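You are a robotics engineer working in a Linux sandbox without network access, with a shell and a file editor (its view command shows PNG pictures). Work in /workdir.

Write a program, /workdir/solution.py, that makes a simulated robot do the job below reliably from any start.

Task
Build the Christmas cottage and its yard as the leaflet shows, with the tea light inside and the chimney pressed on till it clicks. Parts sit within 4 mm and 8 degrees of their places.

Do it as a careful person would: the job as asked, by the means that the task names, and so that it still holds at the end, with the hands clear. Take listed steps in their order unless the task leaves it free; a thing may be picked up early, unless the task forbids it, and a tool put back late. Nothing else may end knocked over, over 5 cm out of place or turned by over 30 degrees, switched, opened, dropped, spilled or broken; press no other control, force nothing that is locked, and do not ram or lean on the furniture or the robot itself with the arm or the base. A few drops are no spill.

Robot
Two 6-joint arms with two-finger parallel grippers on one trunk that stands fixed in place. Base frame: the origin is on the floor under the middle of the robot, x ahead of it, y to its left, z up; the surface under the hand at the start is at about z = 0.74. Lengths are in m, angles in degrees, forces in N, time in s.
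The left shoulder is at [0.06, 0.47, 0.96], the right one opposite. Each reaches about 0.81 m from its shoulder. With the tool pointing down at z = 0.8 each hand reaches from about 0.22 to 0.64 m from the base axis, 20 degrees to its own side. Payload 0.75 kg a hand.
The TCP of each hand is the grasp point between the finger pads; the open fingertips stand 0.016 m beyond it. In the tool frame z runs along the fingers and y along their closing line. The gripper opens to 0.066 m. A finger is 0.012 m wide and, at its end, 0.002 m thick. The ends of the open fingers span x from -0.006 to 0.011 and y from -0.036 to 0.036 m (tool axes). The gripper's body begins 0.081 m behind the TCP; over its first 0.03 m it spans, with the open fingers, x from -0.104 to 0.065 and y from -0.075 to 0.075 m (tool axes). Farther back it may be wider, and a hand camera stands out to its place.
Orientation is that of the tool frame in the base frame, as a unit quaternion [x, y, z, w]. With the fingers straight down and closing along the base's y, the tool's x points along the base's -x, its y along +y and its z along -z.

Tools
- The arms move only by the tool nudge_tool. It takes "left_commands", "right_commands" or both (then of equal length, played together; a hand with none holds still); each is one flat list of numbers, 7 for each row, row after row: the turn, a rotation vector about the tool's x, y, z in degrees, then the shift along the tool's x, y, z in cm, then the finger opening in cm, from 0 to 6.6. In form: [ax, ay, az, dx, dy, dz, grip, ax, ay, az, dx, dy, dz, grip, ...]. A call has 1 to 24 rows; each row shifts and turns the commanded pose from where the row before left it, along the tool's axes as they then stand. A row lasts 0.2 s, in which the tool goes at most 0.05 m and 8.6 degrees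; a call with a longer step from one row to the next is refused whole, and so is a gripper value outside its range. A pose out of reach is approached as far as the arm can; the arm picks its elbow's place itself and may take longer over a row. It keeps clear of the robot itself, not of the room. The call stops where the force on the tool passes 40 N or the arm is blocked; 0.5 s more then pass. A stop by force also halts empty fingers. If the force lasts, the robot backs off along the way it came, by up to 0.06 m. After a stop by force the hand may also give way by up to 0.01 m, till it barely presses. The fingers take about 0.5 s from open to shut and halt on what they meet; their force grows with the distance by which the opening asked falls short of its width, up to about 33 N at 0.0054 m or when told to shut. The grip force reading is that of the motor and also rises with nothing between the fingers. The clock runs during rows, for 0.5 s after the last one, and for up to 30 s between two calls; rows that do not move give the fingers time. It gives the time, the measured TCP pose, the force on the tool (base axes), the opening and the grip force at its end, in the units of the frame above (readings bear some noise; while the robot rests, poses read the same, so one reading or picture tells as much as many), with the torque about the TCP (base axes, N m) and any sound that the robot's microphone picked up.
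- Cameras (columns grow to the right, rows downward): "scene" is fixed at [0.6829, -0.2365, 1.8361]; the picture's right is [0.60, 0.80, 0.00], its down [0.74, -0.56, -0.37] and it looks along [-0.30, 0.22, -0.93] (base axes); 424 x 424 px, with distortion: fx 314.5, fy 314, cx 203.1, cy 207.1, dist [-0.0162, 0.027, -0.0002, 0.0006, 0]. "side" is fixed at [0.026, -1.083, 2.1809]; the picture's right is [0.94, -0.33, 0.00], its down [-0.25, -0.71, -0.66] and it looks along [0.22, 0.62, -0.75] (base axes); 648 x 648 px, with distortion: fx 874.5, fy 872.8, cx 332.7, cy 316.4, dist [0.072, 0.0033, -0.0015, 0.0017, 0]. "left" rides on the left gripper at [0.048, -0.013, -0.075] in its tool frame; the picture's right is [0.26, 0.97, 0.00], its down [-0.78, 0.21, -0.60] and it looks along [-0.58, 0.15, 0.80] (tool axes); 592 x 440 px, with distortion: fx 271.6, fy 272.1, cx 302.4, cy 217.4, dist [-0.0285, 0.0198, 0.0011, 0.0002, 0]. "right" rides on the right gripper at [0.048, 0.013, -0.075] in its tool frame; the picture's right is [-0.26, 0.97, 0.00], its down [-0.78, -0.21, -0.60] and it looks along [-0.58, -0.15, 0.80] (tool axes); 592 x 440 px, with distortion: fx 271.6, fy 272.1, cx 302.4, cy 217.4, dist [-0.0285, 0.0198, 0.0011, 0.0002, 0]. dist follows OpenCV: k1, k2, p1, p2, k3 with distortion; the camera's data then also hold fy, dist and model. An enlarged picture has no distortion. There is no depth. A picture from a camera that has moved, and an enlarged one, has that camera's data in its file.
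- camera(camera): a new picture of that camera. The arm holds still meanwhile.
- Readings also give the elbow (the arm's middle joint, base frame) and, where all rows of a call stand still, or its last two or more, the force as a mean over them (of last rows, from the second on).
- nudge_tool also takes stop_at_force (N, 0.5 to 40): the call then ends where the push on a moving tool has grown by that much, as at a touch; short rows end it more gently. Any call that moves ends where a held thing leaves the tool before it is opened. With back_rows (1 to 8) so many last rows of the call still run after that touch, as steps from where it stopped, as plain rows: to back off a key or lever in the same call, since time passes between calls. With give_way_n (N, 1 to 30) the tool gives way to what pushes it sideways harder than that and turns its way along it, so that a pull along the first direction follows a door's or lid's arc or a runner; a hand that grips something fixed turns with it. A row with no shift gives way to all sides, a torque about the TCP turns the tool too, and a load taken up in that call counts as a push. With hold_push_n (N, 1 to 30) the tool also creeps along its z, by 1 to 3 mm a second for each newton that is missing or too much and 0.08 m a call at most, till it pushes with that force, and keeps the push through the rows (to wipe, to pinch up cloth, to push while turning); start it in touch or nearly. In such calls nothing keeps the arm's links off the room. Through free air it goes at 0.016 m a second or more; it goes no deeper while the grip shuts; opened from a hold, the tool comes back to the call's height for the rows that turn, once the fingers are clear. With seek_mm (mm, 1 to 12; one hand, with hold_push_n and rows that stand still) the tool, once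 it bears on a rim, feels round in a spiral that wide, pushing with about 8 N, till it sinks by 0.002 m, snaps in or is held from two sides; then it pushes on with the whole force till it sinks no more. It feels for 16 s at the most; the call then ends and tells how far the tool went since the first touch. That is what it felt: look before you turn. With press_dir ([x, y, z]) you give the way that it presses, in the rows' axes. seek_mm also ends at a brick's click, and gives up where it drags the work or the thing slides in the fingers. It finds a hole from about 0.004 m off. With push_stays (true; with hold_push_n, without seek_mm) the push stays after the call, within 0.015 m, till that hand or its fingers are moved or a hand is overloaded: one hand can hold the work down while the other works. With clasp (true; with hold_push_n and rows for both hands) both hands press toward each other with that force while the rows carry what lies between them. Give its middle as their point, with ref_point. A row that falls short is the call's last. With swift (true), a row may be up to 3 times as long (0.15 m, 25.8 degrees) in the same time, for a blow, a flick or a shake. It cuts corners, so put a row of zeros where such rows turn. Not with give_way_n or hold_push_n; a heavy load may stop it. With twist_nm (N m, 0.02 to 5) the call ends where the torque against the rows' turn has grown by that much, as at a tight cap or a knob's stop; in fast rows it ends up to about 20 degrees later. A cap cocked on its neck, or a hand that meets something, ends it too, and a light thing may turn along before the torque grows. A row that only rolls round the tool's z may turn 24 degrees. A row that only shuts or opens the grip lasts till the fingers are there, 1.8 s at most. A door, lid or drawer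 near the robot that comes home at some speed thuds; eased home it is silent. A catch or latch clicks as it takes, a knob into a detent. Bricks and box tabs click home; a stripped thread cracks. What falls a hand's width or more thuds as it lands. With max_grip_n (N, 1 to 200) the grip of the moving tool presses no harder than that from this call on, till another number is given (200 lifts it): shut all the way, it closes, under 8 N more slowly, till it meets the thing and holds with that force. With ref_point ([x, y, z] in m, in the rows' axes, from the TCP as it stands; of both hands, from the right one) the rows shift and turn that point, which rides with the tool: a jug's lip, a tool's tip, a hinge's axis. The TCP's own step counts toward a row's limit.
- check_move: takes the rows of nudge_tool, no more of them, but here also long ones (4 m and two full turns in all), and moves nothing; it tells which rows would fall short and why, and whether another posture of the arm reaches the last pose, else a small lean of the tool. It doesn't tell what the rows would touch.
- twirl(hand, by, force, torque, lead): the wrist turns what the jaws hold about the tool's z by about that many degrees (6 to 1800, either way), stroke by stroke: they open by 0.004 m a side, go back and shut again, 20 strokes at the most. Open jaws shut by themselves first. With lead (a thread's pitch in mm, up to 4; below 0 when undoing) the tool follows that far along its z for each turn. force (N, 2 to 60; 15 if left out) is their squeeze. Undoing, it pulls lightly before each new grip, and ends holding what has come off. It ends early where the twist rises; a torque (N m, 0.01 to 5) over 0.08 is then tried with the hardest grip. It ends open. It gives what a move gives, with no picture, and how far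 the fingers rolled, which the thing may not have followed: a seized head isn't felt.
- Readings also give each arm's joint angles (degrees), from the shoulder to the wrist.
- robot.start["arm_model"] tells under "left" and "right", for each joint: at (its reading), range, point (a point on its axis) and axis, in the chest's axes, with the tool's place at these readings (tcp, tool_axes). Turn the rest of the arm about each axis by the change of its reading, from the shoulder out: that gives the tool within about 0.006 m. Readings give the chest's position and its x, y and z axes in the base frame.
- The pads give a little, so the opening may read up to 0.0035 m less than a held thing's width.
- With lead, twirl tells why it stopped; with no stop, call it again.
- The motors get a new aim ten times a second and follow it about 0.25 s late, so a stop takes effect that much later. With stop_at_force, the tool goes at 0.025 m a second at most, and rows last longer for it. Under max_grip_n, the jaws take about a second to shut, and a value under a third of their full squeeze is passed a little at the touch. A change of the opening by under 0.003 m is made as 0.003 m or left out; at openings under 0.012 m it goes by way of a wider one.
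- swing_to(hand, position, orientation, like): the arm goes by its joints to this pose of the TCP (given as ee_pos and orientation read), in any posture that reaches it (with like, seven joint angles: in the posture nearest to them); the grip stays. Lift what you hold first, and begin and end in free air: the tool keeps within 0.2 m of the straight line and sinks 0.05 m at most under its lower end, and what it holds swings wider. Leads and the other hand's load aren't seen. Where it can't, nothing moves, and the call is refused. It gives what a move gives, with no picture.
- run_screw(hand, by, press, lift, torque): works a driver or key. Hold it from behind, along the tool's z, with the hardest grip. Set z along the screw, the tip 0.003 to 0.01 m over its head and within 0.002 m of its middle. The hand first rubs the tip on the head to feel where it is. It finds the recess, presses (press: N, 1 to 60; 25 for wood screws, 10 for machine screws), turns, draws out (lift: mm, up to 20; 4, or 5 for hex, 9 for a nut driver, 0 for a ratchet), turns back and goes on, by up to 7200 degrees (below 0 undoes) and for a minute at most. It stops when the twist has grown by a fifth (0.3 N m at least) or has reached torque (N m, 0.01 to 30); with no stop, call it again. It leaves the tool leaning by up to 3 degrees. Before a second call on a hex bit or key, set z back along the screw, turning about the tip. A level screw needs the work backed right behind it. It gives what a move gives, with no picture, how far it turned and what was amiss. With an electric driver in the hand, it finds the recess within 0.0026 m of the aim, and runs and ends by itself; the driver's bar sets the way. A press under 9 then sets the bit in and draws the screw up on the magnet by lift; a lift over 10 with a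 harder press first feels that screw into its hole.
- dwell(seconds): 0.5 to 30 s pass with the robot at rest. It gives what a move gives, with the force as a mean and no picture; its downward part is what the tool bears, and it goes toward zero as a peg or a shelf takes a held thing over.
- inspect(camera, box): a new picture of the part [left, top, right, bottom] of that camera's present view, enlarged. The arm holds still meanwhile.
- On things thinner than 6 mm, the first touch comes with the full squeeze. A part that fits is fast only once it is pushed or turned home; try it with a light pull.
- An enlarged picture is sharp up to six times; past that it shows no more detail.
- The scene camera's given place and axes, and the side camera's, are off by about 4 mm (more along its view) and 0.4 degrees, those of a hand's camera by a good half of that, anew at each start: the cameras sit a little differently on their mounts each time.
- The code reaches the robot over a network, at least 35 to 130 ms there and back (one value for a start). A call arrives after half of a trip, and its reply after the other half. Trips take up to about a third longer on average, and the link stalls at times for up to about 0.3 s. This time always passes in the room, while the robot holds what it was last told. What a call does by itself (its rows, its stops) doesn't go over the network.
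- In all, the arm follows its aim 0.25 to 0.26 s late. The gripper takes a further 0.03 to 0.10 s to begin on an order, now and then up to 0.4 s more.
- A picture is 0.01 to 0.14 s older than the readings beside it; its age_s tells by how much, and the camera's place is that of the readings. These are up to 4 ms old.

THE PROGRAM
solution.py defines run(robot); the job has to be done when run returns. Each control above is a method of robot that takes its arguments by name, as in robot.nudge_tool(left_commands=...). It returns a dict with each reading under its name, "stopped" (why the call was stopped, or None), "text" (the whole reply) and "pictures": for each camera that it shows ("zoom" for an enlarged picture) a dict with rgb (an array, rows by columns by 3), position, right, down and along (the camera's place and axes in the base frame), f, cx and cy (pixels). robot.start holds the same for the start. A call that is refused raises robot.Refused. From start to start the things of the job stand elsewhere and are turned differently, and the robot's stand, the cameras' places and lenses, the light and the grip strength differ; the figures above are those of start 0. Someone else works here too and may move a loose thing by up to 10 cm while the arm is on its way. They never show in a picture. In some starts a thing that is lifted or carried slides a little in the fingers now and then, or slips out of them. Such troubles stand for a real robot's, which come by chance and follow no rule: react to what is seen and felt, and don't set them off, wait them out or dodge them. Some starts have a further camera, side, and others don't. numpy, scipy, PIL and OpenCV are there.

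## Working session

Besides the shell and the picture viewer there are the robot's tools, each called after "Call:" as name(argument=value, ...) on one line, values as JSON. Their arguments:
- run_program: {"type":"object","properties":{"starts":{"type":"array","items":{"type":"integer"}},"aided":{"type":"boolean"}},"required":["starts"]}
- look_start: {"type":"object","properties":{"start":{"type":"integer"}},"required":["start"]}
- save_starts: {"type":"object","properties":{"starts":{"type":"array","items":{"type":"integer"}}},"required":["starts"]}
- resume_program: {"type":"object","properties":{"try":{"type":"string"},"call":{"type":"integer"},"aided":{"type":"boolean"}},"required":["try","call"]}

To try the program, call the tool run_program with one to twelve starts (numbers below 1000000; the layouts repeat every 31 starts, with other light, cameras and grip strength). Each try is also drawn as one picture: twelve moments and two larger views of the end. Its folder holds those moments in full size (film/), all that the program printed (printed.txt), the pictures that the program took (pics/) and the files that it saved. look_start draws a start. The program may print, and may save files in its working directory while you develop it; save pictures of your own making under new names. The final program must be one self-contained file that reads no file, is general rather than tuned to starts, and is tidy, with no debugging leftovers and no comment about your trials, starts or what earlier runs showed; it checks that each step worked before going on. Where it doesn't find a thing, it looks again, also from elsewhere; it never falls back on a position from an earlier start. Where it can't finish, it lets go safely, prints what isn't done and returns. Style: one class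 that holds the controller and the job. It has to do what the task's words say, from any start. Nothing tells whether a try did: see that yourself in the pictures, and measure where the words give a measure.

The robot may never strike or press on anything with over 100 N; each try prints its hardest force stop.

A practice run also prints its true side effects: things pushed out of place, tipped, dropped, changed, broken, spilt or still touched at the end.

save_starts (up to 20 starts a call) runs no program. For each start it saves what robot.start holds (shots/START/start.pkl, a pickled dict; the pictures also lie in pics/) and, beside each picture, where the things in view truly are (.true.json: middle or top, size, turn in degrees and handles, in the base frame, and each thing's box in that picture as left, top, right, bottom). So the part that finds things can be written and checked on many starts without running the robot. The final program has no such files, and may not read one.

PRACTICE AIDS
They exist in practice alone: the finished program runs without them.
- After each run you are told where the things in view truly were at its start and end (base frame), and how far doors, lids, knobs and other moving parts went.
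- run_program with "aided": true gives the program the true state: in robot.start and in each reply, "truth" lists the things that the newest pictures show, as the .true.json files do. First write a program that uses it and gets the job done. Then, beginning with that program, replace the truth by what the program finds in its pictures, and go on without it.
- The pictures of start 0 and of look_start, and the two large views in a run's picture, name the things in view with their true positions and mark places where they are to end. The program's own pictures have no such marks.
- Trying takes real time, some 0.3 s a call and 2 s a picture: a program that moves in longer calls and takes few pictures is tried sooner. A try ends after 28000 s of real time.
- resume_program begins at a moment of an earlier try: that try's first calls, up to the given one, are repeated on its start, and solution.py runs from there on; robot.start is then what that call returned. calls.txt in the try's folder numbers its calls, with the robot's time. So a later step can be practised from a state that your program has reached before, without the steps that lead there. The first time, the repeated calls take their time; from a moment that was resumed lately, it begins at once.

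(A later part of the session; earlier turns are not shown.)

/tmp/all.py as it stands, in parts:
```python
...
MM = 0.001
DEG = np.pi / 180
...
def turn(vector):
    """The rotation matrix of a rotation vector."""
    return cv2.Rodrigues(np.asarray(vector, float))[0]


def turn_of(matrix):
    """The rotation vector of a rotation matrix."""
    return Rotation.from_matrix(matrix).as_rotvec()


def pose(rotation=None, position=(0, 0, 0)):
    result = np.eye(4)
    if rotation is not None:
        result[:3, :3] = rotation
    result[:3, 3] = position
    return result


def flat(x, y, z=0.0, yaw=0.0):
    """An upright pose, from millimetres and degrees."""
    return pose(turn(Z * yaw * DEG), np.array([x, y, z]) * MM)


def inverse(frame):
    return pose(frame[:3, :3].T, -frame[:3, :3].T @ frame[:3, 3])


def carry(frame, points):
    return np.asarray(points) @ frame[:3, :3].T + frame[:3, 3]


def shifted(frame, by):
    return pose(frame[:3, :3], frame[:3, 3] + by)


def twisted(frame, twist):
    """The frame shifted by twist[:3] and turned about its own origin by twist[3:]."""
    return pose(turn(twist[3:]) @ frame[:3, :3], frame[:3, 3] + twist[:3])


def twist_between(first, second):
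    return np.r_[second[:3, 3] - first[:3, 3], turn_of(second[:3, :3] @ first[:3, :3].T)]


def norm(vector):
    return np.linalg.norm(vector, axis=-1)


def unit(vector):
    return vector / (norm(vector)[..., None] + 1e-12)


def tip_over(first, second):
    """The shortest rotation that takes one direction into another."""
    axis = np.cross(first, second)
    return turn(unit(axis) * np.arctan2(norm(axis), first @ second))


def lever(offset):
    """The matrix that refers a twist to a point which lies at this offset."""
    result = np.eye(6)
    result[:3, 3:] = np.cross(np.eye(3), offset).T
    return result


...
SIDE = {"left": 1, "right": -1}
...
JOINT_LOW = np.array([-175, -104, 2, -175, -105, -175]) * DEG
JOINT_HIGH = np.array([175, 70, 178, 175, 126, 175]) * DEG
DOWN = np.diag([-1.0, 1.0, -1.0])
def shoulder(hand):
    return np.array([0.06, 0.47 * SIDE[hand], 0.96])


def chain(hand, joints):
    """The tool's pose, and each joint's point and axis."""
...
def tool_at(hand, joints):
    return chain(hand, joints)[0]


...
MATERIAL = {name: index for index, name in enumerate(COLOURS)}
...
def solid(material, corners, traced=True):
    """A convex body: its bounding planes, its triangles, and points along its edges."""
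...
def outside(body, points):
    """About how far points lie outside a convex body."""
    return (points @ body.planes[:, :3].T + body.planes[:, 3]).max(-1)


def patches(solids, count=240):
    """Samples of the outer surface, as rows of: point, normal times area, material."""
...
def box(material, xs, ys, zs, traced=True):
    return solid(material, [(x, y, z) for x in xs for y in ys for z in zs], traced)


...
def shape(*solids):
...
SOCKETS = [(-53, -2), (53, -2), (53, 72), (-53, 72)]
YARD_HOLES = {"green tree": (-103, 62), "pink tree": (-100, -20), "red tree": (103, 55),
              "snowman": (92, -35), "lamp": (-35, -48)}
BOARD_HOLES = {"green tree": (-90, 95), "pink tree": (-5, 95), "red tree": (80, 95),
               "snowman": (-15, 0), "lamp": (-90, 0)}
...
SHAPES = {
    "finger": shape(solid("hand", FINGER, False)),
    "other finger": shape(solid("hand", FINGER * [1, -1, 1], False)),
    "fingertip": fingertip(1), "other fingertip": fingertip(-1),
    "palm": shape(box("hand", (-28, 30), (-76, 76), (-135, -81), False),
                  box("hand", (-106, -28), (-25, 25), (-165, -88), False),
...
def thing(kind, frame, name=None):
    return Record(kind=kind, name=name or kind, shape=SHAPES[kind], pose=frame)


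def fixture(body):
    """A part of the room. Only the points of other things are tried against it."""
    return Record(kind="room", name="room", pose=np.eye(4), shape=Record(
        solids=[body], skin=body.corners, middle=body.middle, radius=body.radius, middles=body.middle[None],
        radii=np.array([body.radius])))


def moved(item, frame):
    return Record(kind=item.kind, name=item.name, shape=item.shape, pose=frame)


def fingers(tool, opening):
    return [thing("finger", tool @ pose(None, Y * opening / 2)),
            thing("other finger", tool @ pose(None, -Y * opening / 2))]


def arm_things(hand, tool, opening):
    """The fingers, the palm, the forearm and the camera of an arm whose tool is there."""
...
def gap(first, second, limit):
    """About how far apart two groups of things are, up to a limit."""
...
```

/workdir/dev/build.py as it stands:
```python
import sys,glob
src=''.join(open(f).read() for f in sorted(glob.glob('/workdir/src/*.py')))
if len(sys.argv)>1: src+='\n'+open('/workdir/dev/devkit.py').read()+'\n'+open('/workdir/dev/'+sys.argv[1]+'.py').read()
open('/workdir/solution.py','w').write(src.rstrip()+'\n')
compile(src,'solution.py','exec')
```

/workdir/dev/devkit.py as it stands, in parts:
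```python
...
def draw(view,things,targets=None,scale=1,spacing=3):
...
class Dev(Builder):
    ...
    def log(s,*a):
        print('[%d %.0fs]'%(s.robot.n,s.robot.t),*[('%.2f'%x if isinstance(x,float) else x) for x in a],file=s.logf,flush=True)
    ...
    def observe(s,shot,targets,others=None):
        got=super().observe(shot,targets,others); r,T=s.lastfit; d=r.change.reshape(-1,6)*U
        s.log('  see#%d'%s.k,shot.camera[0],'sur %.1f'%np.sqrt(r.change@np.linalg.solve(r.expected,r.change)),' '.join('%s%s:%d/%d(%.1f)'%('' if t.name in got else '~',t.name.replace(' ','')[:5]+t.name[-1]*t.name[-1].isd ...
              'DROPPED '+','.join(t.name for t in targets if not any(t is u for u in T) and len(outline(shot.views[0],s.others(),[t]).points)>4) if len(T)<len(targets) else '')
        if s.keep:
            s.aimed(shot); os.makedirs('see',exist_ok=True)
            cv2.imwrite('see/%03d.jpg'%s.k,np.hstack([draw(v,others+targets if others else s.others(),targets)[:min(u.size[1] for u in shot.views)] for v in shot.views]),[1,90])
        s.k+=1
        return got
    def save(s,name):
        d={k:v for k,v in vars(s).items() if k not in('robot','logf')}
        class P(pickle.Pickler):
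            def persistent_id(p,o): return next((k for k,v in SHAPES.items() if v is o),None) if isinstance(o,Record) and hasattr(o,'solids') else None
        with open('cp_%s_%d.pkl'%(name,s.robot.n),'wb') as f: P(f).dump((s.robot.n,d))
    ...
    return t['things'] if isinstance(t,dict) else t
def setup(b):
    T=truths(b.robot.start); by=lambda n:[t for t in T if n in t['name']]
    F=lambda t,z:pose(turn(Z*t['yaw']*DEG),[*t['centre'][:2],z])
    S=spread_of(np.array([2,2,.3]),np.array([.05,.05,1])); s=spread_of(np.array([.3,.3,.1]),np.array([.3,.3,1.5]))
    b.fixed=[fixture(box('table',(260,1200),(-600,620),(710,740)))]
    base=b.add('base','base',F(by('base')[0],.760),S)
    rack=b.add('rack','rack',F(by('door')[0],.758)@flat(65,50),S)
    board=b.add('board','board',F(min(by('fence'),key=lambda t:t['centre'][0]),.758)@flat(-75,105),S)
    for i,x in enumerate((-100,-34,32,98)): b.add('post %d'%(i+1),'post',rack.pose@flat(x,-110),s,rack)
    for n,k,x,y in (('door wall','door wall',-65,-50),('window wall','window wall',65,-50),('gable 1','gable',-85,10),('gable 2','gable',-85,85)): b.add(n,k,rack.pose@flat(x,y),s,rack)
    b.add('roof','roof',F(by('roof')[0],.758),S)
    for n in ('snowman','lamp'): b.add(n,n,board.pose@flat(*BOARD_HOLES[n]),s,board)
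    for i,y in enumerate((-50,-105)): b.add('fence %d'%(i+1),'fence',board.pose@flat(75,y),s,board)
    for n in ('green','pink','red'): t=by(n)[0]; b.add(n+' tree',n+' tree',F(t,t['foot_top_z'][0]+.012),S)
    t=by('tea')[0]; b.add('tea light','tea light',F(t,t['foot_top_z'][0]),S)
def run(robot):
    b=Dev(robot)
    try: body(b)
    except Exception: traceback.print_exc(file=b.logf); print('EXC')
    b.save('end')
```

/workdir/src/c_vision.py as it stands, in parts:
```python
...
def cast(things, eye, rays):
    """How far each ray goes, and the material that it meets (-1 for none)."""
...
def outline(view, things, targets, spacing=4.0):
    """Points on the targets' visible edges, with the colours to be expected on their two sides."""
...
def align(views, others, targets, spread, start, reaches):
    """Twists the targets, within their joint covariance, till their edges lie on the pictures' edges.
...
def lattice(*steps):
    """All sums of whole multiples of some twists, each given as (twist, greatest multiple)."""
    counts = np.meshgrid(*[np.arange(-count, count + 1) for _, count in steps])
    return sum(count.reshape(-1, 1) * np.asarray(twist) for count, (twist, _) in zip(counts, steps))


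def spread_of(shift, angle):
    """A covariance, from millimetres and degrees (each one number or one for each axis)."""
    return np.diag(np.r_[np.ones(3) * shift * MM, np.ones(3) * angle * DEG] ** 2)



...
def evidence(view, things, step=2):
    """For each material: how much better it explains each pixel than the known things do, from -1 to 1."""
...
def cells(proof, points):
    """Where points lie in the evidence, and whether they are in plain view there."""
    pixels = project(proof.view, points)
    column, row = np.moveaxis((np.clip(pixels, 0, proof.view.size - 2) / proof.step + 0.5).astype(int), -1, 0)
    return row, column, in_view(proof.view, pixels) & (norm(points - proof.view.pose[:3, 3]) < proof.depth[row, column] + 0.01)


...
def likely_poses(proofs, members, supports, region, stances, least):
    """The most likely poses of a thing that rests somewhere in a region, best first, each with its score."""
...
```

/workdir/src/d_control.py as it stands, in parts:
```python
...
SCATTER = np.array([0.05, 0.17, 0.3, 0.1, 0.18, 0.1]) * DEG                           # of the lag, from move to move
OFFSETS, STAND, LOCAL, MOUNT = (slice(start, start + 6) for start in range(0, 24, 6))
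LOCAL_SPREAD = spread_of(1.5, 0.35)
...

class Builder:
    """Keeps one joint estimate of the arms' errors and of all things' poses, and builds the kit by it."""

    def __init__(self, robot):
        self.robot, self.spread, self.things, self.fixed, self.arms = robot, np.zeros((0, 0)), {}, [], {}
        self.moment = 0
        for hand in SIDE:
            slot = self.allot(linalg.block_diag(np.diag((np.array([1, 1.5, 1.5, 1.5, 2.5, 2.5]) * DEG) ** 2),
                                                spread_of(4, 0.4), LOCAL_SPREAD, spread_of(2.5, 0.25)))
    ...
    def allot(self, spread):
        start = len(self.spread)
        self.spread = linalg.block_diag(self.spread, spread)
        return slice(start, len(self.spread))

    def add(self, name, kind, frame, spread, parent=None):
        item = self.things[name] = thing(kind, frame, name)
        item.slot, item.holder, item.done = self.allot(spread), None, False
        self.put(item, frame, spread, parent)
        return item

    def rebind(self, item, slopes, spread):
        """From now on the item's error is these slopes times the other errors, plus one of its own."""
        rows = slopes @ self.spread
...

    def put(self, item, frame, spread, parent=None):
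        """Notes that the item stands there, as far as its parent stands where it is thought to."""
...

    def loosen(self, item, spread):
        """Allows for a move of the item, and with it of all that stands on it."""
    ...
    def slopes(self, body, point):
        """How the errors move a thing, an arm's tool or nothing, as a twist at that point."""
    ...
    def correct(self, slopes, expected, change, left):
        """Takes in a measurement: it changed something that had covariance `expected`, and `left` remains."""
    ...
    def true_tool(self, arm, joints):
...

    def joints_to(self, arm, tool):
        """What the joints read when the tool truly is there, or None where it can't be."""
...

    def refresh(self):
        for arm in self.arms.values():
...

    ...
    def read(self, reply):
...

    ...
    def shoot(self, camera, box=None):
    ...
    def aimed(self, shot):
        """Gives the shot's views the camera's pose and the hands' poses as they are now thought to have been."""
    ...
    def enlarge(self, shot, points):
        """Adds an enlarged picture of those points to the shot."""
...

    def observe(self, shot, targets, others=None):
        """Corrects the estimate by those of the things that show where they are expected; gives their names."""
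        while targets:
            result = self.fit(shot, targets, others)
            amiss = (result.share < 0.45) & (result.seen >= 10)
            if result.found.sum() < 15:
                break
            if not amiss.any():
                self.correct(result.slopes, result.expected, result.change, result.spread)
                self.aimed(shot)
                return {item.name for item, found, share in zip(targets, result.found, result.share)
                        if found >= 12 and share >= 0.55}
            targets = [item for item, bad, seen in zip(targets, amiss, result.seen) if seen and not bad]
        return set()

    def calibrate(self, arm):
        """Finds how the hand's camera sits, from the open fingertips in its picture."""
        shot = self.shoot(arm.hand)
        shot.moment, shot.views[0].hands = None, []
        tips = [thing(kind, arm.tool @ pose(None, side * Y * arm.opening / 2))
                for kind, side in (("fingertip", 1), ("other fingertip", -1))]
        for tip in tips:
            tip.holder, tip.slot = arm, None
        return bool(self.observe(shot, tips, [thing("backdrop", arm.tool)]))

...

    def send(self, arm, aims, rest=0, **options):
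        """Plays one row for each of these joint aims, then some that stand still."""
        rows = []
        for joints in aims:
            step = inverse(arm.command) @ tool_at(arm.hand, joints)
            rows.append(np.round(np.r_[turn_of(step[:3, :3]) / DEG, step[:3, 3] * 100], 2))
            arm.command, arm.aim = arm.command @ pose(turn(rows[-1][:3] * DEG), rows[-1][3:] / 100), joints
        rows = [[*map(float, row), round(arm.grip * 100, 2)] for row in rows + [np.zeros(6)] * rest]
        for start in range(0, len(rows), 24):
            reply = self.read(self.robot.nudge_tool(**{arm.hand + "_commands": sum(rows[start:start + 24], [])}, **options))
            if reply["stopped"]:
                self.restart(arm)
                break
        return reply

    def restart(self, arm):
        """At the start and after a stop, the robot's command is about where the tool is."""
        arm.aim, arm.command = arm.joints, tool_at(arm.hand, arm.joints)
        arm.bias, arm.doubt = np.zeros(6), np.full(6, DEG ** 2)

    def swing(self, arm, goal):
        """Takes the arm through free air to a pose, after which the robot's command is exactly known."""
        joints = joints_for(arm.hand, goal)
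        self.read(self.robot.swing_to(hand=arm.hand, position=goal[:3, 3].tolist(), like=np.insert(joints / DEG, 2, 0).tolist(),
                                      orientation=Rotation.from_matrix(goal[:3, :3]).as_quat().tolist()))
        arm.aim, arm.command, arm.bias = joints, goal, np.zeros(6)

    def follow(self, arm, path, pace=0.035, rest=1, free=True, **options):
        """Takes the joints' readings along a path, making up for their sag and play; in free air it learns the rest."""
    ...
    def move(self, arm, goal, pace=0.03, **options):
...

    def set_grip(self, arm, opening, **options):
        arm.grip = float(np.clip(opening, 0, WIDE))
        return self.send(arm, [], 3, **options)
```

```bash
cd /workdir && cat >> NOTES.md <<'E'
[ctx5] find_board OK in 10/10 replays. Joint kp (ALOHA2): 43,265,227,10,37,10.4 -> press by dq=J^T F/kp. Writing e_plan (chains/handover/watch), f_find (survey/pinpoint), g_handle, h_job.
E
python - <<'E'
p='src/d_control.py'; s=open(p).read()
old=s[s.index("OFFSETS, STAND"):s.index("class Builder:")]
new='''STIFFNESS = np.array([43, 265, 227, 10, 37, 10])                                      # N m per radian
OFFSETS, STAND, LOCAL, MOUNT = (slice(start, start + 6) for start in range(0, 24, 6))
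LOCAL_SPREAD = spread_of(1.5, 0.35)
SEATED = spread_of((0.6, 0.6, 0.3), (0.7, 0.7, 1.5))
ROUGHLY = spread_of((12, 12, 0.4), (0.05, 0.05, 4))
WIDE = 0.066
TABLE_TOP = 0.74
FINEST = 0.28 * MM                                            # the size of a pixel past which enlarging is of no use
PADS = np.array([3, 0, 8]) * MM                               # the middle of the pads, in the tool frame
NOWHERE = flat(0, 0, -5000)
HANDOVER_COST = 5
ATTITUDES = Rotation.from_quat(np.random.default_rng(0).normal(size=(3000, 4))).as_matrix()


def grip_pose(point, depth, spin, tilt):
    """The tool's pose with a point that far from its fingertips. A positive tilt lowers the hand's camera."""
    rotation = turn(Z * spin * DEG) @ turn(-Y * tilt * DEG) @ DOWN
    return pose(rotation, point - rotation @ [PADS[0], 0, 0.017 - depth])


def eye_pose(arm, target, distance, elevation, azimuth):
    """The tool's pose from which its camera sees a target past the fingers."""
    sight = turn(Z * azimuth * DEG) @ turn(Y * elevation * DEG) @ X
    rotation = turn(Z * (azimuth - 15 * SIDE[arm.hand]) * DEG) @ turn(Y * (elevation - 68) * DEG) @ DOWN
    return pose(rotation, target - sight * distance - rotation @ arm.lens[:3, 3])


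def part(entry, holds, turns, spins=(0, 180), play=8):
    """How a kind of part is handled, from millimetres and degrees.

    entry: how far over its seat it begins to go in; holds: where it may be taken, best first, each as x, z, its
    width there and the distance from the fingertips; turns: in how many ways round it fits; spins: from which
    sides it can be taken; play: the room that is left to each open finger.
    """
    tilts = [sign * tilt for tilt in (10, 20, 30, 45, 60, 75, 90, 105, 120, 135) for sign in (1, -1)] + [0]
    grips = [Record(pose=grip_pose(np.array([x, 0, z]) * MM, depth * MM, spin, tilt), width=width * MM,
                    opening=min((width + 2 * play) * MM, WIDE), cost=min(rank, 1) + ((tilt - 15) / 35) ** 2, rank=rank)
             for rank, (x, z, width, depth) in enumerate(holds) for spin in ((0,) if turns > 4 else spins) for tilt in tilts]
    return Record(entry=entry * MM, grips=sorted(grips, key=lambda grip: grip.cost), turns=turns, round=turns > 4)


PARTS = {
    "post": part(15, [(0, 58, 18, 13), (0, 25, 18, 6)], 1, spins=(0, 90, 180, 270)),
    "gable": part(70, [(0, 88, 4, 13), (-20, 68, 4, 9), (20, 68, 4, 9)], 2),
    "window wall": part(70, [(0, 60, 4, 13), (-30, 62, 4, 9), (30, 62, 4, 9)], 2),
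    "door wall": part(70, [(0, 63, 4, 13), (-30, 62, 4, 9), (30, 62, 4, 9)], 2),
    "roof": part(12, [(0, 55, 14, 6), (-35, 55, 14, 6), (35, 55, 14, 6)], 2),
    "fence": part(12, [(0, 23, 6, 13), (-28, 25, 9, 9), (28, 25, 9, 9)], 2),
    "tea light": part(5, [(0, 13.5, 38, 5), (0, 9, 38, 9)], 24, play=7),
    "chimney": part(11, [(0, 29, 21, 10), (0, 18, 19, 5), (0, 8, 18, 5)], 24),
    "green tree": part(12, [(0, 66, 21, 9), (0, 40, 30, 8), (0, 6.5, 22, 8)], 24, play=10),
    "red tree": part(12, [(0, 52, 21, 9), (0, 32, 29, 8), (0, 6.5, 22, 8)], 24, play=10),
    "pink tree": part(12, [(0, 40, 21, 9), (0, 6.5, 22, 8)], 24, play=10),
    "snowman": part(12, [(0, 39, 23, 10), (0, 15, 32, 8)], 24),
    "lamp": part(12, [(0, 76, 19, 11), (0, 7, 15, 5)], 24),
}
BOARDS = ("base", "board", "rack")
STOCK = {
    "rack": [*[(f"post {index + 1}", "post", (x, -110)) for index, x in enumerate((98, 32, -34, -100))],
             ("gable 1", "gable", (-85, 10)), ("gable 2", "gable", (-85, 85)),
             ("door wall", "door wall", (-65, -50)), ("window wall", "window wall", (65, -50))],
    "board": [("snowman", "snowman", BOARD_HOLES["snowman"]), ("lamp", "lamp", BOARD_HOLES["lamp"]),
              ("fence 1", "fence", (75, -50)), ("fence 2", "fence", (75, -105))],
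}
LOOSE = ("roof", "green tree", "pink tree", "red tree", "tea light", "chimney")
STEPS = [                                                     # in the leaflet's order: the part, on what it goes, and where
    *[(f"post {index + 1}", "base", flat(x, y, 0, 90 * index)) for index, (x, y) in enumerate(SOCKETS)],
    ("tea light", "base", flat(0, 35)),
    ("gable 1", "base", flat(53, 35, 0, 90)), ("gable 2", "base", flat(-53, 35, 0, 90)),
    ("window wall", "base", flat(0, 72)), ("door wall", "base", flat(0, -2)),
    ("roof", "base", flat(0, 35, 62)), ("chimney", "roof", flat(0, 0, 61)),
    *[(name, "base", flat(*spot)) for name, spot in YARD_HOLES.items()],
    ("fence 1", "base", flat(-58, -86)), ("fence 2", "base", flat(58, -86)),
]


def stances(kind):
    """The ways in which a thing may rest: rotations, and for each how deep it sits in a hole."""
    if kind in BOARDS + ("roof",):
        ways = [(yaw, 0, 0, 0) for yaw in range(0, 360, 10)]
    else:
        spins, sink = ((0,) if PARTS[kind].round else (0, 90, 180, 270)), -SHAPES[kind].skin[:, 2].min()
        ways = [(yaw, tilt, spin, 0) for yaw in range(0, 360, 20) for tilt in (45, 90, 104, 135) for spin in spins]
        ways += [(yaw, tilt, 0, depth) for yaw in range(0, 360, 360 if PARTS[kind].round else 15)
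                 for tilt, depth in ((0, 0), (0, sink), (180, 0))]
    ways = np.array(ways, float)
    return Rotation.from_euler("ZXZ", ways[:, :3], degrees=True).as_matrix(), ways[:, 3]


def ways_round(frame, turns):
    """The poses that a part with that much symmetry can't be told from; a round one's first has its y axis level."""
    start = np.arctan2(frame[2, 1], frame[2, 0]) / DEG if turns > 4 else 0
    return [frame @ flat(0, 0, 0, start + 360 * index / turns) for index in range(turns)]


def backed(tool, distance):
    return shifted(tool, -distance * tool[:3, 2])


def skin_of(item):
    return carry(item.pose, item.shape.skin)


def middle_of(item):
    return carry(item.pose, item.shape.middle)


class Trouble(Exception):
    """A step did not work."""


'''
s=s.replace(old,new)
s=s.replace('''        item.slot, item.holder, item.done = self.allot(spread), None, False''','''        item.slot, item.holder, item.sure, item.done = self.allot(spread), None, parent is not None, False''')
old=s[s.index("    def observe(self"):s.index("    def calibrate(self")]
new='''    def observe(self, shot, targets, others=None):
        """Corrects the estimate by the things that show where expected; gives the share of their edges that is found."""
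        shares = {}
        while targets:
            result = self.fit(shot, targets, others)
            shares.update({item.name: share for item, share, seen in zip(targets, result.share, result.seen) if seen >= 12})
            amiss = (result.share < 0.45) & (result.seen >= 10)
            if result.found.sum() < 15:
                break
            if not amiss.any():
                self.correct(result.slopes, result.expected, result.change, result.spread)
                self.aimed(shot)
                break
            targets = [item for item, bad, seen in zip(targets, amiss, result.seen) if seen and not bad]
        return shares

'''
s=s.replace(old,new)
s=s.replace('''        return bool(self.observe(shot, tips, [thing("backdrop", arm.tool)]))''','''        self.observe(shot, tips, [thing("backdrop", arm.tool)])''')
old=s[s.index("    def send(self"):s.index("    def restart(self")]
new='''    def send(self, arm, aims, rest=0, **options):
        """Plays one row for each of these joint aims, then some that stand still."""
        rows = []
        for joints in aims:
            step = inverse(arm.command) @ tool_at(arm.hand, joints)
            rows.append(np.round(np.r_[turn_of(step[:3, :3]) / DEG, step[:3, 3] * 100], 2))
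            arm.command, arm.aim = arm.command @ pose(turn(rows[-1][:3] * DEG), rows[-1][3:] / 100), joints
        rows = [[*map(float, row), round(arm.grip * 100, 2)] for row in rows + [np.zeros(6)] * rest]
        for start in range(0, len(rows), 24):
            reply = self.read(self.robot.nudge_tool(**{arm.hand + "_commands": sum(rows[start:start + 24], [])}, **options))
            if reply["stopped"]:
                self.restart(arm)
                break
        for other in self.arms.values():
            if other.load and other.opening < 1 * MM:
                item = self.unload(other, spread_of(20, 20))
                item.sure, item.pose = False, pose(item.pose[:3, :3], [*item.pose[:2, 3], TABLE_TOP])
                raise Trouble(f"the {item.name} slipped out of the fingers")
        return reply

    def unload(self, arm, spread, parent=None):
        item, arm.load, arm.load.holder = arm.load, None, None
        self.put(item, item.pose, spread, parent)
        return item

'''
new=new.replace("item, arm.load, arm.load.holder = arm.load, None, None","item = arm.load\n        item.holder = arm.load = None")
s=s.replace(old,new)
s=s.replace('''        arm.bias, arm.doubt = np.zeros(6), np.full(6, DEG ** 2)
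''','''        arm.bias, arm.doubt, arm.synced = np.zeros(6), np.full(6, DEG ** 2), False
''')
s=s.replace('''        arm.aim, arm.command, arm.bias = joints, goal, np.zeros(6)''','''        arm.aim, arm.command, arm.bias, arm.synced = joints, goal, np.zeros(6), True''')
s=s.replace('''    def set_grip(self, arm, opening, **options):''','''    def press(self, arm, start, force):
        """Bears down with about that force more than at the aim `start`, and with none sideways."""
        tool, points, axes = chain(arm.hand, arm.joints)
        goal = start - force * np.cross(axes, carry(tool, PADS) - points)[:, 2] / STIFFNESS
        count = int(norm(twist_between(arm.command, tool_at(arm.hand, goal))[:3]) / 0.005) + 1
        return self.send(arm, [arm.aim + (goal - arm.aim) * (index + 1) / count for index in range(count)], 1)

    def set_grip(self, arm, opening, **options):''')
open(p,'w').write(s)
p='src/c_vision.py'; s=open(p).read()
s=s.replace("np.r_[np.ones(3) * shift * MM, np.ones(3) * angle * DEG]","np.r_[np.ones(3) * shift * MM, np.ones(3) * angle * DEG]")
open(p,'w').write(s)
E
git --version 2>/dev/null; rm src/f_handle.py
cat > src/e_plan.py <<'E'
    # ------------------------------------------------------------ planning ways

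    def partner(self, arm):
        return next(other for other in self.arms.values() if other is not arm)

    def strain(self, arm, tool):
        """How awkward a posture is: infinite where the arm can't take it."""
        joints = self.joints_to(arm, tool)
        if joints is None or np.any(joints < JOINT_LOW + 6 * DEG) or np.any(joints > JOINT_HIGH - 6 * DEG):
            return np.inf
        _, _, elbow, roll, wrist, _ = joints / DEG
        if elbow < 26 or wrist < 12 or abs(roll) > 120:
            return np.inf
        return (max(55 - elbow, 0) / 20) ** 2 + (max(35 - wrist, 0) / 20) ** 2

    def bulk(self, arm, tool):
        """The arm with its load, were its tool there."""
        load = [thing(arm.load.kind, tool @ arm.load.hold)] if arm.load else []
        return arm_things(arm.hand, tool, max(arm.opening, arm.grip)) + load

    def obstacles(self, arm):
        other = self.partner(arm)
        return self.others(arm.load) + arm_things(other.hand, other.tool, other.opening)

    def passable(self, arm, path, margin):
        """Whether a path keeps a margin from everything; near its ends the margin is less."""
        obstacles, tools = self.obstacles(arm), [self.true_tool(arm, joints) for joints in path]
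        gone = np.cumsum([0] + [norm(twist_between(*pair) * [1, 1, 1, 0.12, 0.12, 0.12]) for pair in zip(tools, tools[1:])])
        ends = [max(gap(self.bulk(arm, tool), obstacles, margin), 0) - 3 * MM for tool in (tools[0], tools[-1])]
        needed = np.minimum(margin, np.minimum(ends[0] + 0.2 * gone, ends[1] + 0.2 * (gone[-1] - gone)))
        return all(gap(self.bulk(arm, tool), obstacles, need) >= need for tool, need in zip(tools, needed) if need > 0)

    def raised(self, arm, tool, height):
        """The way up to a height, drawn in toward the shoulder as far as the reach demands."""
        inward, path = unit((shoulder(arm.hand) - tool[:3, 3]) * [1, 1, 0]), []
        while tool[2, 3] < height:
            tool = shifted(tool, 0.02 * Z)
            options = [shifted(tool, inward * step) for step in np.arange(0, 0.05, 0.004)]
            tool = next((option for option in options if self.strain(arm, option) < np.inf), None)
            if tool is None:
                break
            path.append(self.joints_to(arm, tool))
        return path

    def route(self, arm, goal, margin):
        """A free path of the joints to a pose of the tool, or None."""
        rest = self.joints_to(arm, self.rest_pose(arm))
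        for detour in ([], [rest]):
            for height in (0, 0.88, 0.93, 0.98, 1.03, 1.08):
                path = [arm.joints] + self.raised(arm, arm.tool, height)
                last = self.raised(arm, goal, height)[::-1] + [self.joints_to(arm, goal)]
                for joints in detour + last[:1]:
                    span = joints - path[-1]
                    count = int(max(norm(span[:3]) / (3 * DEG), norm(span[3:]) / (6 * DEG))) + 1
                    path += [path[-1] + span * (index + 1) / count for index in range(count)]
                if self.passable(arm, path + last[1:], margin):
                    return path[1:] + last[1:]
        return None

    def rest_pose(self, arm):
        return pose(DOWN, [0.25, 0.36 * SIDE[arm.hand], 1.04])

    def travel(self, arm, goal, alone=False, room=()):
        """Takes the tool to a pose. The other arm makes way if it is near the path, or near these further poses."""
        if self.joints_to(arm, goal) is None:
            raise Trouble("a place is out of reach")
        other = self.partner(arm)
        path = self.route(arm, goal, 0.025)
        if not alone and (not path or any(gap(self.bulk(arm, tool), self.bulk(other, other.tool), 0.03) < 0.03
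                                          for tool in (goal, *room))):
            self.travel(other, self.rest_pose(other), alone=True)
            path = self.route(arm, goal, 0.025)
        path = path or self.route(arm, goal, 0.012) or self.route(arm, goal, 0.005)
        if not path:
            raise Trouble("there is no free way")
        if self.follow(arm, path, rest=2)["stopped"]:
            raise Trouble("the arm was stopped on its way")

    def settle(self, arm, goal, slack, tries=4):
        """Corrects the tool till its pads are within some slack of their goal."""
        for _ in range(tries):
            error = lever(arm.tool[:3, :3] @ PADS) @ twist_between(arm.tool, goal)
            if norm(error[:3]) < slack and norm(error[3:]) < 1.5 * DEG:
                break
            self.move(arm, goal)

    def viewpoint(self, arm, items, target, distance, axis=None, busy=(), elevation=35):
        """The best pose from which a hand sees some things, if it can be along a level axis: its cost, and the pose."""
        rows = np.vstack([np.c_[carry(item.pose, item.shape.patches[::4, :3]), item.shape.patches[::4, 3:6] @ item.pose[:3, :3].T]
                          for item in items])
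        choices, best = [], (np.inf, None)
        for azimuth in range(0, 360, 15):
            askew = 0 if axis is None else 2 * (1 - abs(turn(Z * azimuth * DEG)[:, 0] @ unit(axis * [1, 1, 0])))
            for slope in (25, 35, 47, 60):
                for scale in (1, 1.3):
                    tool = eye_pose(arm, target, distance * scale, slope, azimuth)
                    choices.append((self.strain(arm, tool) + askew + ((slope - elevation) / 35) ** 2 + 2 * (scale - 1), tool))
        others = self.others(*map(self.things.get, {item.name for item in items})) + list(busy)
        for cost, tool in sorted(choices, key=lambda choice: choice[0]):
            if cost >= best[0]:
                break
            if gap(arm_things(arm.hand, tool, WIDE), others + items, 0.03) >= 0.03:
                eye = (tool @ arm.lens)[:3, 3]
                rays = rows[:, :3] - eye
                weight = np.maximum(-(unit(rays) * rows[:, 3:]).sum(1), 0) / (0.02 + norm(rows[:, :3] - target))
                cost += 6 * np.average(cast(others, eye, unit(rays))[0] < norm(rays) - 2 * MM, weights=weight + 1e-12)
                best = min(best, (cost, tool), key=lambda choice: choice[0])
        return best

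    # ------------------------------------------------------------ planning grips

    def easiest(self, arm, item, frames, grip, rise, bound=np.inf):
        """Of several poses of a part, the one that is easiest to reach with this grip, as a link of a plan, or None."""
        obstacles, best = self.others(item), None
        tools = [(frame, frame @ grip.pose) for frame in frames]
        choices = [(self.strain(arm, tool) + (1 + tool[2, 2]) + 4 * tool[2, 1] ** 2, frame, tool)
                   for frame, tool in tools if tool[2, 2] < 0.05 and abs(tool[2, 1]) < 0.5]
        for cost, frame, tool in sorted(choices, key=lambda choice: choice[0]):
            if cost < bound:
                cost += self.strain(arm, shifted(tool, rise * Z))
            for height in (0, 0.015, 0.04):
                if cost < bound:
                    pieces, around = arm_things(arm.hand, shifted(tool, height * Z), grip.opening), obstacles + [moved(item, frame)]
                    far = gap(pieces[2:], around, 0.03)
                    near = gap(pieces[:2], around, 0.007) if far > 0.008 else 0
                    cost += (1 - near / 0.007) ** 2 + 2 * (1 - far / 0.03) ** 2 if near > 0.001 else np.inf
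            if cost < bound:
                bound, best = cost, Record(arm=arm, grip=grip, frame=frame, cost=cost)
        return best

    def meeting(self, item, giver, taker):
        """How one hand can pass a part to the other: the cost, the part's pose and the taker's grip, or None."""
        def hand(link, grip, back, opening):
            pieces = arm_things(link.arm.hand, backed(grip, back), opening)
            return pieces[:3] + pieces[4:]

        first, choices = giver.grip.pose, []
        for spin in range(0, 360, 30 if PARTS[item.kind].round else 360):
            second, room = flat(0, 0, 0, spin) @ taker.grip.pose, 0.015
            for back in (0, 0.015, 0.035):
                if room > 0.004:
                    room = gap(hand(giver, first, 0, giver.grip.width), hand(taker, second, back, taker.grip.opening), room)
                if room > 0.004:
                    room = gap(hand(giver, first, back, giver.grip.opening), hand(taker, second, 0, taker.grip.width), room)
            if room > 0.004:
                choices.append((4 * (1 - room / 0.015) ** 2, second))
        best, obstacles = None, self.others(item)
        for cramp, second in sorted(choices, key=lambda choice: choice[0])[:3]:
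            pairs = ((giver.arm, first), (taker.arm, second))
            merit = sum(ATTITUDES @ grip[:3, 2] @ [0.25, -0.5 * SIDE[arm.hand], -0.83] for arm, grip in pairs)
            for attitude in ATTITUDES[np.argsort(-merit)[:25]]:
                for place in ((0.33, 0, 1.0), (0.28, 0, 0.93), (0.4, 0, 1.05), (0.33, -0.15, 0.98), (0.33, 0.15, 1.02)):
                    frame = pose(attitude, place - attitude @ item.shape.middle)
                    cost = cramp + sum(self.strain(arm, backed(frame @ grip, back)) for arm, grip in pairs for back in (0, 0.06))
                    if cost < (best.cost - 0.1 if best else np.inf):
                        bodies = [arm_things(arm.hand, frame @ grip, WIDE) for arm, grip in pairs]
                        if (gap(bodies[0] + bodies[1] + [moved(item, frame)], obstacles, 0.03) >= 0.03
                                and gap(bodies[0][2:], bodies[1][2:], 0.025) >= 0.025):
                            best = Record(cost=cost, frame=frame, grip=Record(**{**vars(taker.grip), "pose": second}))
        return best

    def plan(self, item, seat):
        """The grips, one after the other and by the hands in turn, that take a part from where it is to its seat."""
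        kind, arms = PARTS[item.kind], list(self.arms.values())
        sources, seats = ways_round(item.pose, kind.turns if kind.round else 1), ways_round(seat, kind.turns)
        takes, sets, meetings = {}, {}, {}

        def taking(arm, grip):
            if (arm.hand, id(grip)) not in takes:
                takes[arm.hand, id(grip)] = self.easiest(arm, item, sources, grip, 0.04, 12)
            return takes[arm.hand, id(grip)]

        def setting(arm, grip):
            if (arm.hand, id(grip)) not in sets:
                sets[arm.hand, id(grip)] = self.easiest(arm, item, seats, grip, kind.entry + 0.02, 12)
            return sets[arm.hand, id(grip)]

        def passing(giver, taker):
            if (id(giver), id(taker)) not in meetings:
                meetings[id(giver), id(taker)] = self.meeting(item, giver, taker)
            return meetings[id(giver), id(taker)]

        best, bound = None, np.inf
        held = item.holder and Record(arm=item.holder, cost=0, grip=Record(**{**vars(item.grip), "pose": inverse(item.hold)}))
        for arm, grip in [(held.arm, held.grip)] if held else [(arm, grip) for grip in kind.grips for arm in arms]:
            start = grip.cost < bound and (held or taking(arm, grip))
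            end = start and grip.cost + start.cost < bound and setting(arm, grip)
            if end and grip.cost + start.cost + end.cost < bound:
                best, bound = Record(start=start, end=end, meeting=None), grip.cost + start.cost + end.cost
        if best and (held or bound < HANDOVER_COST + 3):
            return best
        starts = [held] if held else [link for grip in kind.grips for arm in arms for link in [taking(arm, grip)] if link]
        ends = [link for grip in kind.grips if starts and grip.cost < 6 for arm in arms for link in [setting(arm, grip)] if link]
        chains = [(start.cost + HANDOVER_COST + end.cost + end.grip.cost, start, end)
                  for start in starts for end in ends if start.arm is not end.arm]
        aids = {arm.hand: [Record(arm=self.partner(arm), grip=grip) for grip in kind.grips if abs(grip.pose[2, 2]) < 0.6]
                for arm in arms}
        chains += [(start.cost + 2 * HANDOVER_COST + end.cost + end.grip.cost, start, aid, end)
                   for start in sorted(starts, key=lambda link: link.cost)[:3]
                   for end in sorted((link for link in ends if link.arm is start.arm), key=lambda link: link.cost + link.grip.cost)[:3]
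                   for aid in aids[start.arm.hand]]
        for cost, *links in sorted(chains, key=lambda links: links[0]):
            if cost > bound - 1 or len(meetings) > 400:
                break
            for giver, taker in zip(links, links[1:]):
                cost = cost + passing(giver, taker).cost if cost < bound and passing(giver, taker) else np.inf
            if cost < bound:
                best, bound = Record(start=links[0], end=links[-1], meeting=passing(*links[:2])), cost
        return best

E
cat > src/f_find.py <<'E'
    # ------------------------------------------------------------ finding the kit

    def family(self, item):
        """The item and all that stands on it."""
        return [item] + [member for other in self.things.values() if other.parent is item for member in self.family(other)]

    def relocate(self, item, frame, spread, parent=None):
        """Notes that the item, with all that stands on it, is somewhere else."""
        members, change = self.family(item), frame @ inverse(item.pose)
        self.put(item, frame, spread, parent)
        for member in members[1:]:
            self.put(member, change @ member.pose, SEATED, member.parent)

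    def measure_table(self, shot):
        """Finds the table's edges, and so the wall to its left."""
        proof = evidence(shot.views[0], [thing("backdrop", flat(550, 0, 520))])
        row, column, plain = cells(proof, TABLE_GRID)
        cost = proof.cost[row, column]
        green = plain & (cost[..., MATERIAL["table"]] < np.minimum(cost[..., MATERIAL["hand"]], 1.4))
        (near, right, _), (_, left, top) = np.percentile(TABLE_GRID[ndimage.binary_opening(green, iterations=3)] / MM, [0.1, 99.9], axis=0)
        self.fixed = [fixture(box("table", (near - 5, 1200), (right - 5, left + 5), (top - 30, top))),
                      fixture(box("snow", (0, 1200), (left + 15, left + 100), (top - 30, top + 600), False))]

    def measure_leaflet(self, shot):
        """Rules out the space in which the leaflet stands."""
        proof, table = evidence(shot.views[0], self.others()), self.fixed[0].shape.solids[0]
        row, column, plain = cells(proof, TABLE_GRID)
        white = plain & (proof.gain[row, column, MATERIAL["snow"]] > 0.3) & (outside(table, TABLE_GRID - 0.02 * Z + 0.03 * Y) < 0)
        labels, count = ndimage.label(ndimage.binary_opening(ndimage.binary_closing(white, iterations=2), iterations=3))
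        if count:
            near, right, top = TABLE_GRID[labels == 1 + np.bincount(labels.ravel())[1:].argmax()].min(0) / MM
            self.fixed.append(fixture(solid("hand", [(x, y, top + z) for x, z in ((near - 5, 0), (near + 90, 320), (1200, 320), (1200, 0))
                                                     for y in (right - 10, 900)], False)))

    def options(self, item, shots, near=None, reach=0.16):
        """Where the shots' colours suggest that a thing is: anywhere on the table, or near a point."""
        members, table = self.family(item), self.fixed[0].shape.solids[0]
        proofs = [evidence(view, self.others(*members)) for shot in shots for view in self.aimed(shot).views[1:] or shot.views]
        region = np.c_[table.low[:2], np.minimum(table.high[:2], [0.62 if item.kind in BOARDS else 0.82, 1])]
        if near is not None:
            region = np.clip(near[:2], region[:, 0], region[:, 1])[:, None] + [-reach, reach]
        boards = [] if item.kind in BOARDS else [self.things[name] for name in BOARDS]
        scale, distinct = np.array([1, 1, 2, 0.04, 0.04, 0.04]), []
        for option in likely_poses(proofs, members, self.fixed[:1] + boards, region, stances(item.kind), -1 if boards else -0.2):
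            if option.share > 0.1 and all(norm(difference(item.kind, option.pose, other.pose) * scale) > 0.015 for other in distinct):
                distinct.append(option)
        return distinct

    def find_board(self, item, shots, near=None):
        """Finds the base, the rack or the board; the edges of it and of what stands on it tell which way round it is."""
        options, best = self.options(item, shots, near), Record(share=0.6, pose=None)
        turned = [option.pose @ flat(0, 0, 0, yaw) for option in options[:2] for yaw in (90, 180, 270)]
        before = item.pose
        for frame in [option.pose for option in options[:4]] + turned + [option.pose for option in options[4:12]]:
            self.relocate(item, frame, ROUGHLY)
            fits = [self.fit(shot, self.family(item)) for shot in shots]
            share = sum(fit.found.sum() for fit in fits) / (sum(fit.seen.sum() for fit in fits) + 30)
            if share > best.share:
                best = Record(share=share, pose=frame)
            if share > 0.8:
                break
        item.sure = best.pose is not None
        self.relocate(item, best.pose if item.sure else before, ROUGHLY)
        for shot in shots * item.sure:
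            self.observe(shot, self.family(item))

    def overview(self, *corners):
        """The scene camera's picture, enlarged round these points of the table, or else over each half of it."""
        shot = self.shoot("scene")
        for points in [corners] if corners else [[(x, y * side, 0.76) for x in (0.26, 0.76) for y in (-0.1, 0.6)] for side in (1, -1)]:
            self.enlarge(shot, np.array(points))
        return shot

    def outlook(self, index):
        """Pictures of the whole table from the scene camera and from both hands, which look from elsewhere each time."""
        for arm in self.arms.values():
            x, y, distance, elevation, azimuth = OUTLOOKS[index % len(OUTLOOKS)]
            side = SIDE[arm.hand]
            tool = eye_pose(arm, np.array([x, y * side, 0.75]), distance, elevation, -azimuth * side)
            if arm.synced:
                self.travel(arm, tool)
            else:
                self.swing(arm, tool)
        return [self.overview(), *map(self.shoot, SIDE)]

    def spot(self, item, shots, wrong=()):
        """Notes where a loose part most likely is, leaving out the places where it was looked for in vain."""
        options = [option for option in self.options(item, shots) if option.share > 0.2
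                   and all(norm(carry(option.pose, item.shape.middle) - place) > 0.04 for place in wrong)]
        self.relocate(item, options[0].pose if options else NOWHERE, spread_of(5, 10))
        return bool(options)

    def survey(self):
        """Finds the table, the boards with their stock, and roughly the loose parts."""
        for arm in self.arms.values():
            self.calibrate(arm)
        for name in BOARDS + LOOSE:
            item = self.add(name, name, NOWHERE, SEATED)
            for member, kind, place in STOCK.get(name, ()):
                self.add(member, kind, NOWHERE @ flat(*place), SEATED, item)
        first = self.overview()
        for index in range(2 * len(OUTLOOKS)):
            shots = self.outlook(index)
            if not self.fixed:
                self.measure_table(shots[0])
            for name in BOARDS:
                if not self.things[name].sure:
                    self.find_board(self.things[name], shots)
            if all(self.things[name].sure for name in BOARDS):
                break
        else:
            raise Trouble("the base, the rack or the board can't be found")
        self.measure_leaflet(shots[0])
        for shot in shots:
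            self.observe(shot, list(self.things.values()))
        for name in LOOSE:
            self.spot(self.things[name], shots + [first])

    def pinpoint(self, item):
        """Looks closely from two sides at where a part is thought to be, and finds just how it lies there."""
        target, shots, axis = middle_of(item), [], None
        box_around = target + lattice(*[(step * (item.shape.radius + 0.02), 1) for step in np.eye(3)]) * [1, 1, 0.6]
        for _ in range(2):
            views = [(*self.viewpoint(arm, [item], target, 0.14 + item.shape.radius, axis, elevation=45), arm)
                     for arm in self.arms.values() if not arm.load]
            _, tool, arm = min(views, key=lambda view: view[0])
            if tool is not None:
                arm.grip = WIDE
                self.travel(arm, tool)
                shots.append(self.shoot(arm.hand))
                self.observe(shots[-1], [other for other in self.things.values() if other.sure and other is not item])
                axis = np.cross(Z, target - self.enlarge(shots[-1], box_around).views[0].pose[:3, 3])
        shots.append(self.overview(*box_around))
        views, best = [shot.views[-1] for shot in shots], Record(merit=0.9, pose=None)
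        options = self.options(item, shots, target, 0.05)
        for option in options[:5]:
            upright = option.pose[2, 2] > 0.9999
            spread = spread_of((4, 4, 1), (0.7, 0.7, 5)) if upright else spread_of((4, 4, 2), 8)
            fit = align(views, self.others(item), [moved(item, option.pose)], spread, np.zeros(6), (16, 10, 6, 4))
            merit = fit.found[0] / (fit.seen[0] + 10) + option.share * option.score / options[0].score
            self.log("   option", option.pose[:3, 3], np.degrees(np.arccos(option.pose[2, 2].clip(-1, 1))), option.share, option.score * 1e3, fit.found, fit.seen, fit.change * U)
            if merit > best.merit:
                best = Record(merit=merit, pose=twisted(option.pose, fit.change))
        item.sure = best.pose is not None
        if item.sure:
            self.relocate(item, best.pose, spread_of(2, 3))
        return shots

    def locate(self, item):
        """Finds a part that is loose or has moved: first where it was, then all over the table."""
        wrong = []
        for index in range(2 * len(OUTLOOKS)):
            if item.pose[2, 3] > 0:
                wrong.append(middle_of(item))
                self.pinpoint(item)
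                if item.sure:
                    return
            shots = self.outlook(index)
            for shot in shots:
                self.observe(shot, [other for other in self.things.values() if other.sure])
            self.spot(item, shots, wrong[1:] if index % len(OUTLOOKS) else ())
        raise Trouble(f"the {item.name} can't be found")

    def look(self, arms, focus, close=None):
        """Corrects the estimate by these hands' pictures, enlarged round some points if they are given.

        A thing of the focus that doesn't show where it is expected is looked for around there. Gives those not found.
        """
        shares = {}
        for arm in arms:
            shot = self.shoot(arm.hand)
            if close is not None:
                self.enlarge(shot, close)
            targets = [item for item in self.things.values() if item.sure]
            found = self.observe(shot, targets)
            for size in (3, 9):
                amiss = [item for item in focus if max(found.get(item.name, 1), shares.get(item.name, 0)) < 0.55]
                for item in amiss:
                    self.unsettle(item, size)
                if amiss:
                    found = self.observe(shot, targets)
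            shares = {name: max(found.get(name, 0), shares.get(name, 0)) for name in {*found, *shares}}
        return [item.name for item in focus if shares.get(item.name, 1) < 0.55]

    def unsettle(self, item, size):
        """Allows for a thing's having slid by about that many millimetres, in the fingers or on what bears it."""
        if item.holder:
            reach = lever(item.hold[:3, 3] - PADS)
            self.loosen(item, size ** 2 * reach @ spread_of((1, 0.2, 1), (0.5, 1.5, 0.5)) @ reach.T)
        else:
            self.loosen(item, size ** 2 * (spread_of((1, 1, 0), (0, 0, 0.4)) if item.kind in BOARDS else spread_of(0.7, 1)))

E
cat > src/g_handle.py <<'E'
    # ------------------------------------------------------------ handling a part

    def confirm(self, arms, focus, close=None):
        """Looks, and gives up the step if a thing of the focus is not where it should be."""
        for name in self.look(arms, focus, close):
            if not self.things[name].holder:
                self.things[name].sure = False
            raise Trouble(f"the {name} is not where it was expected")

    def close_on(self, arm, item, grip):
        """Shuts the fingers on a part, which they centre between them."""
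        middle = pose(None, PADS)
        off = twist_between(middle, inverse(arm.tool) @ item.pose @ grip.pose @ middle) * [1, 0, 1, 0, 1, 0]
        self.set_grip(arm, 0)
        self.log("closed", item.name, arm.opening * 1e3, grip.width * 1e3, off * U)
        if not max(grip.width - 0.009, 0.0012) < arm.opening < grip.width + 0.006:
            self.set_grip(arm, grip.opening)
            return False
        if item.holder:
            item.holder.load = None
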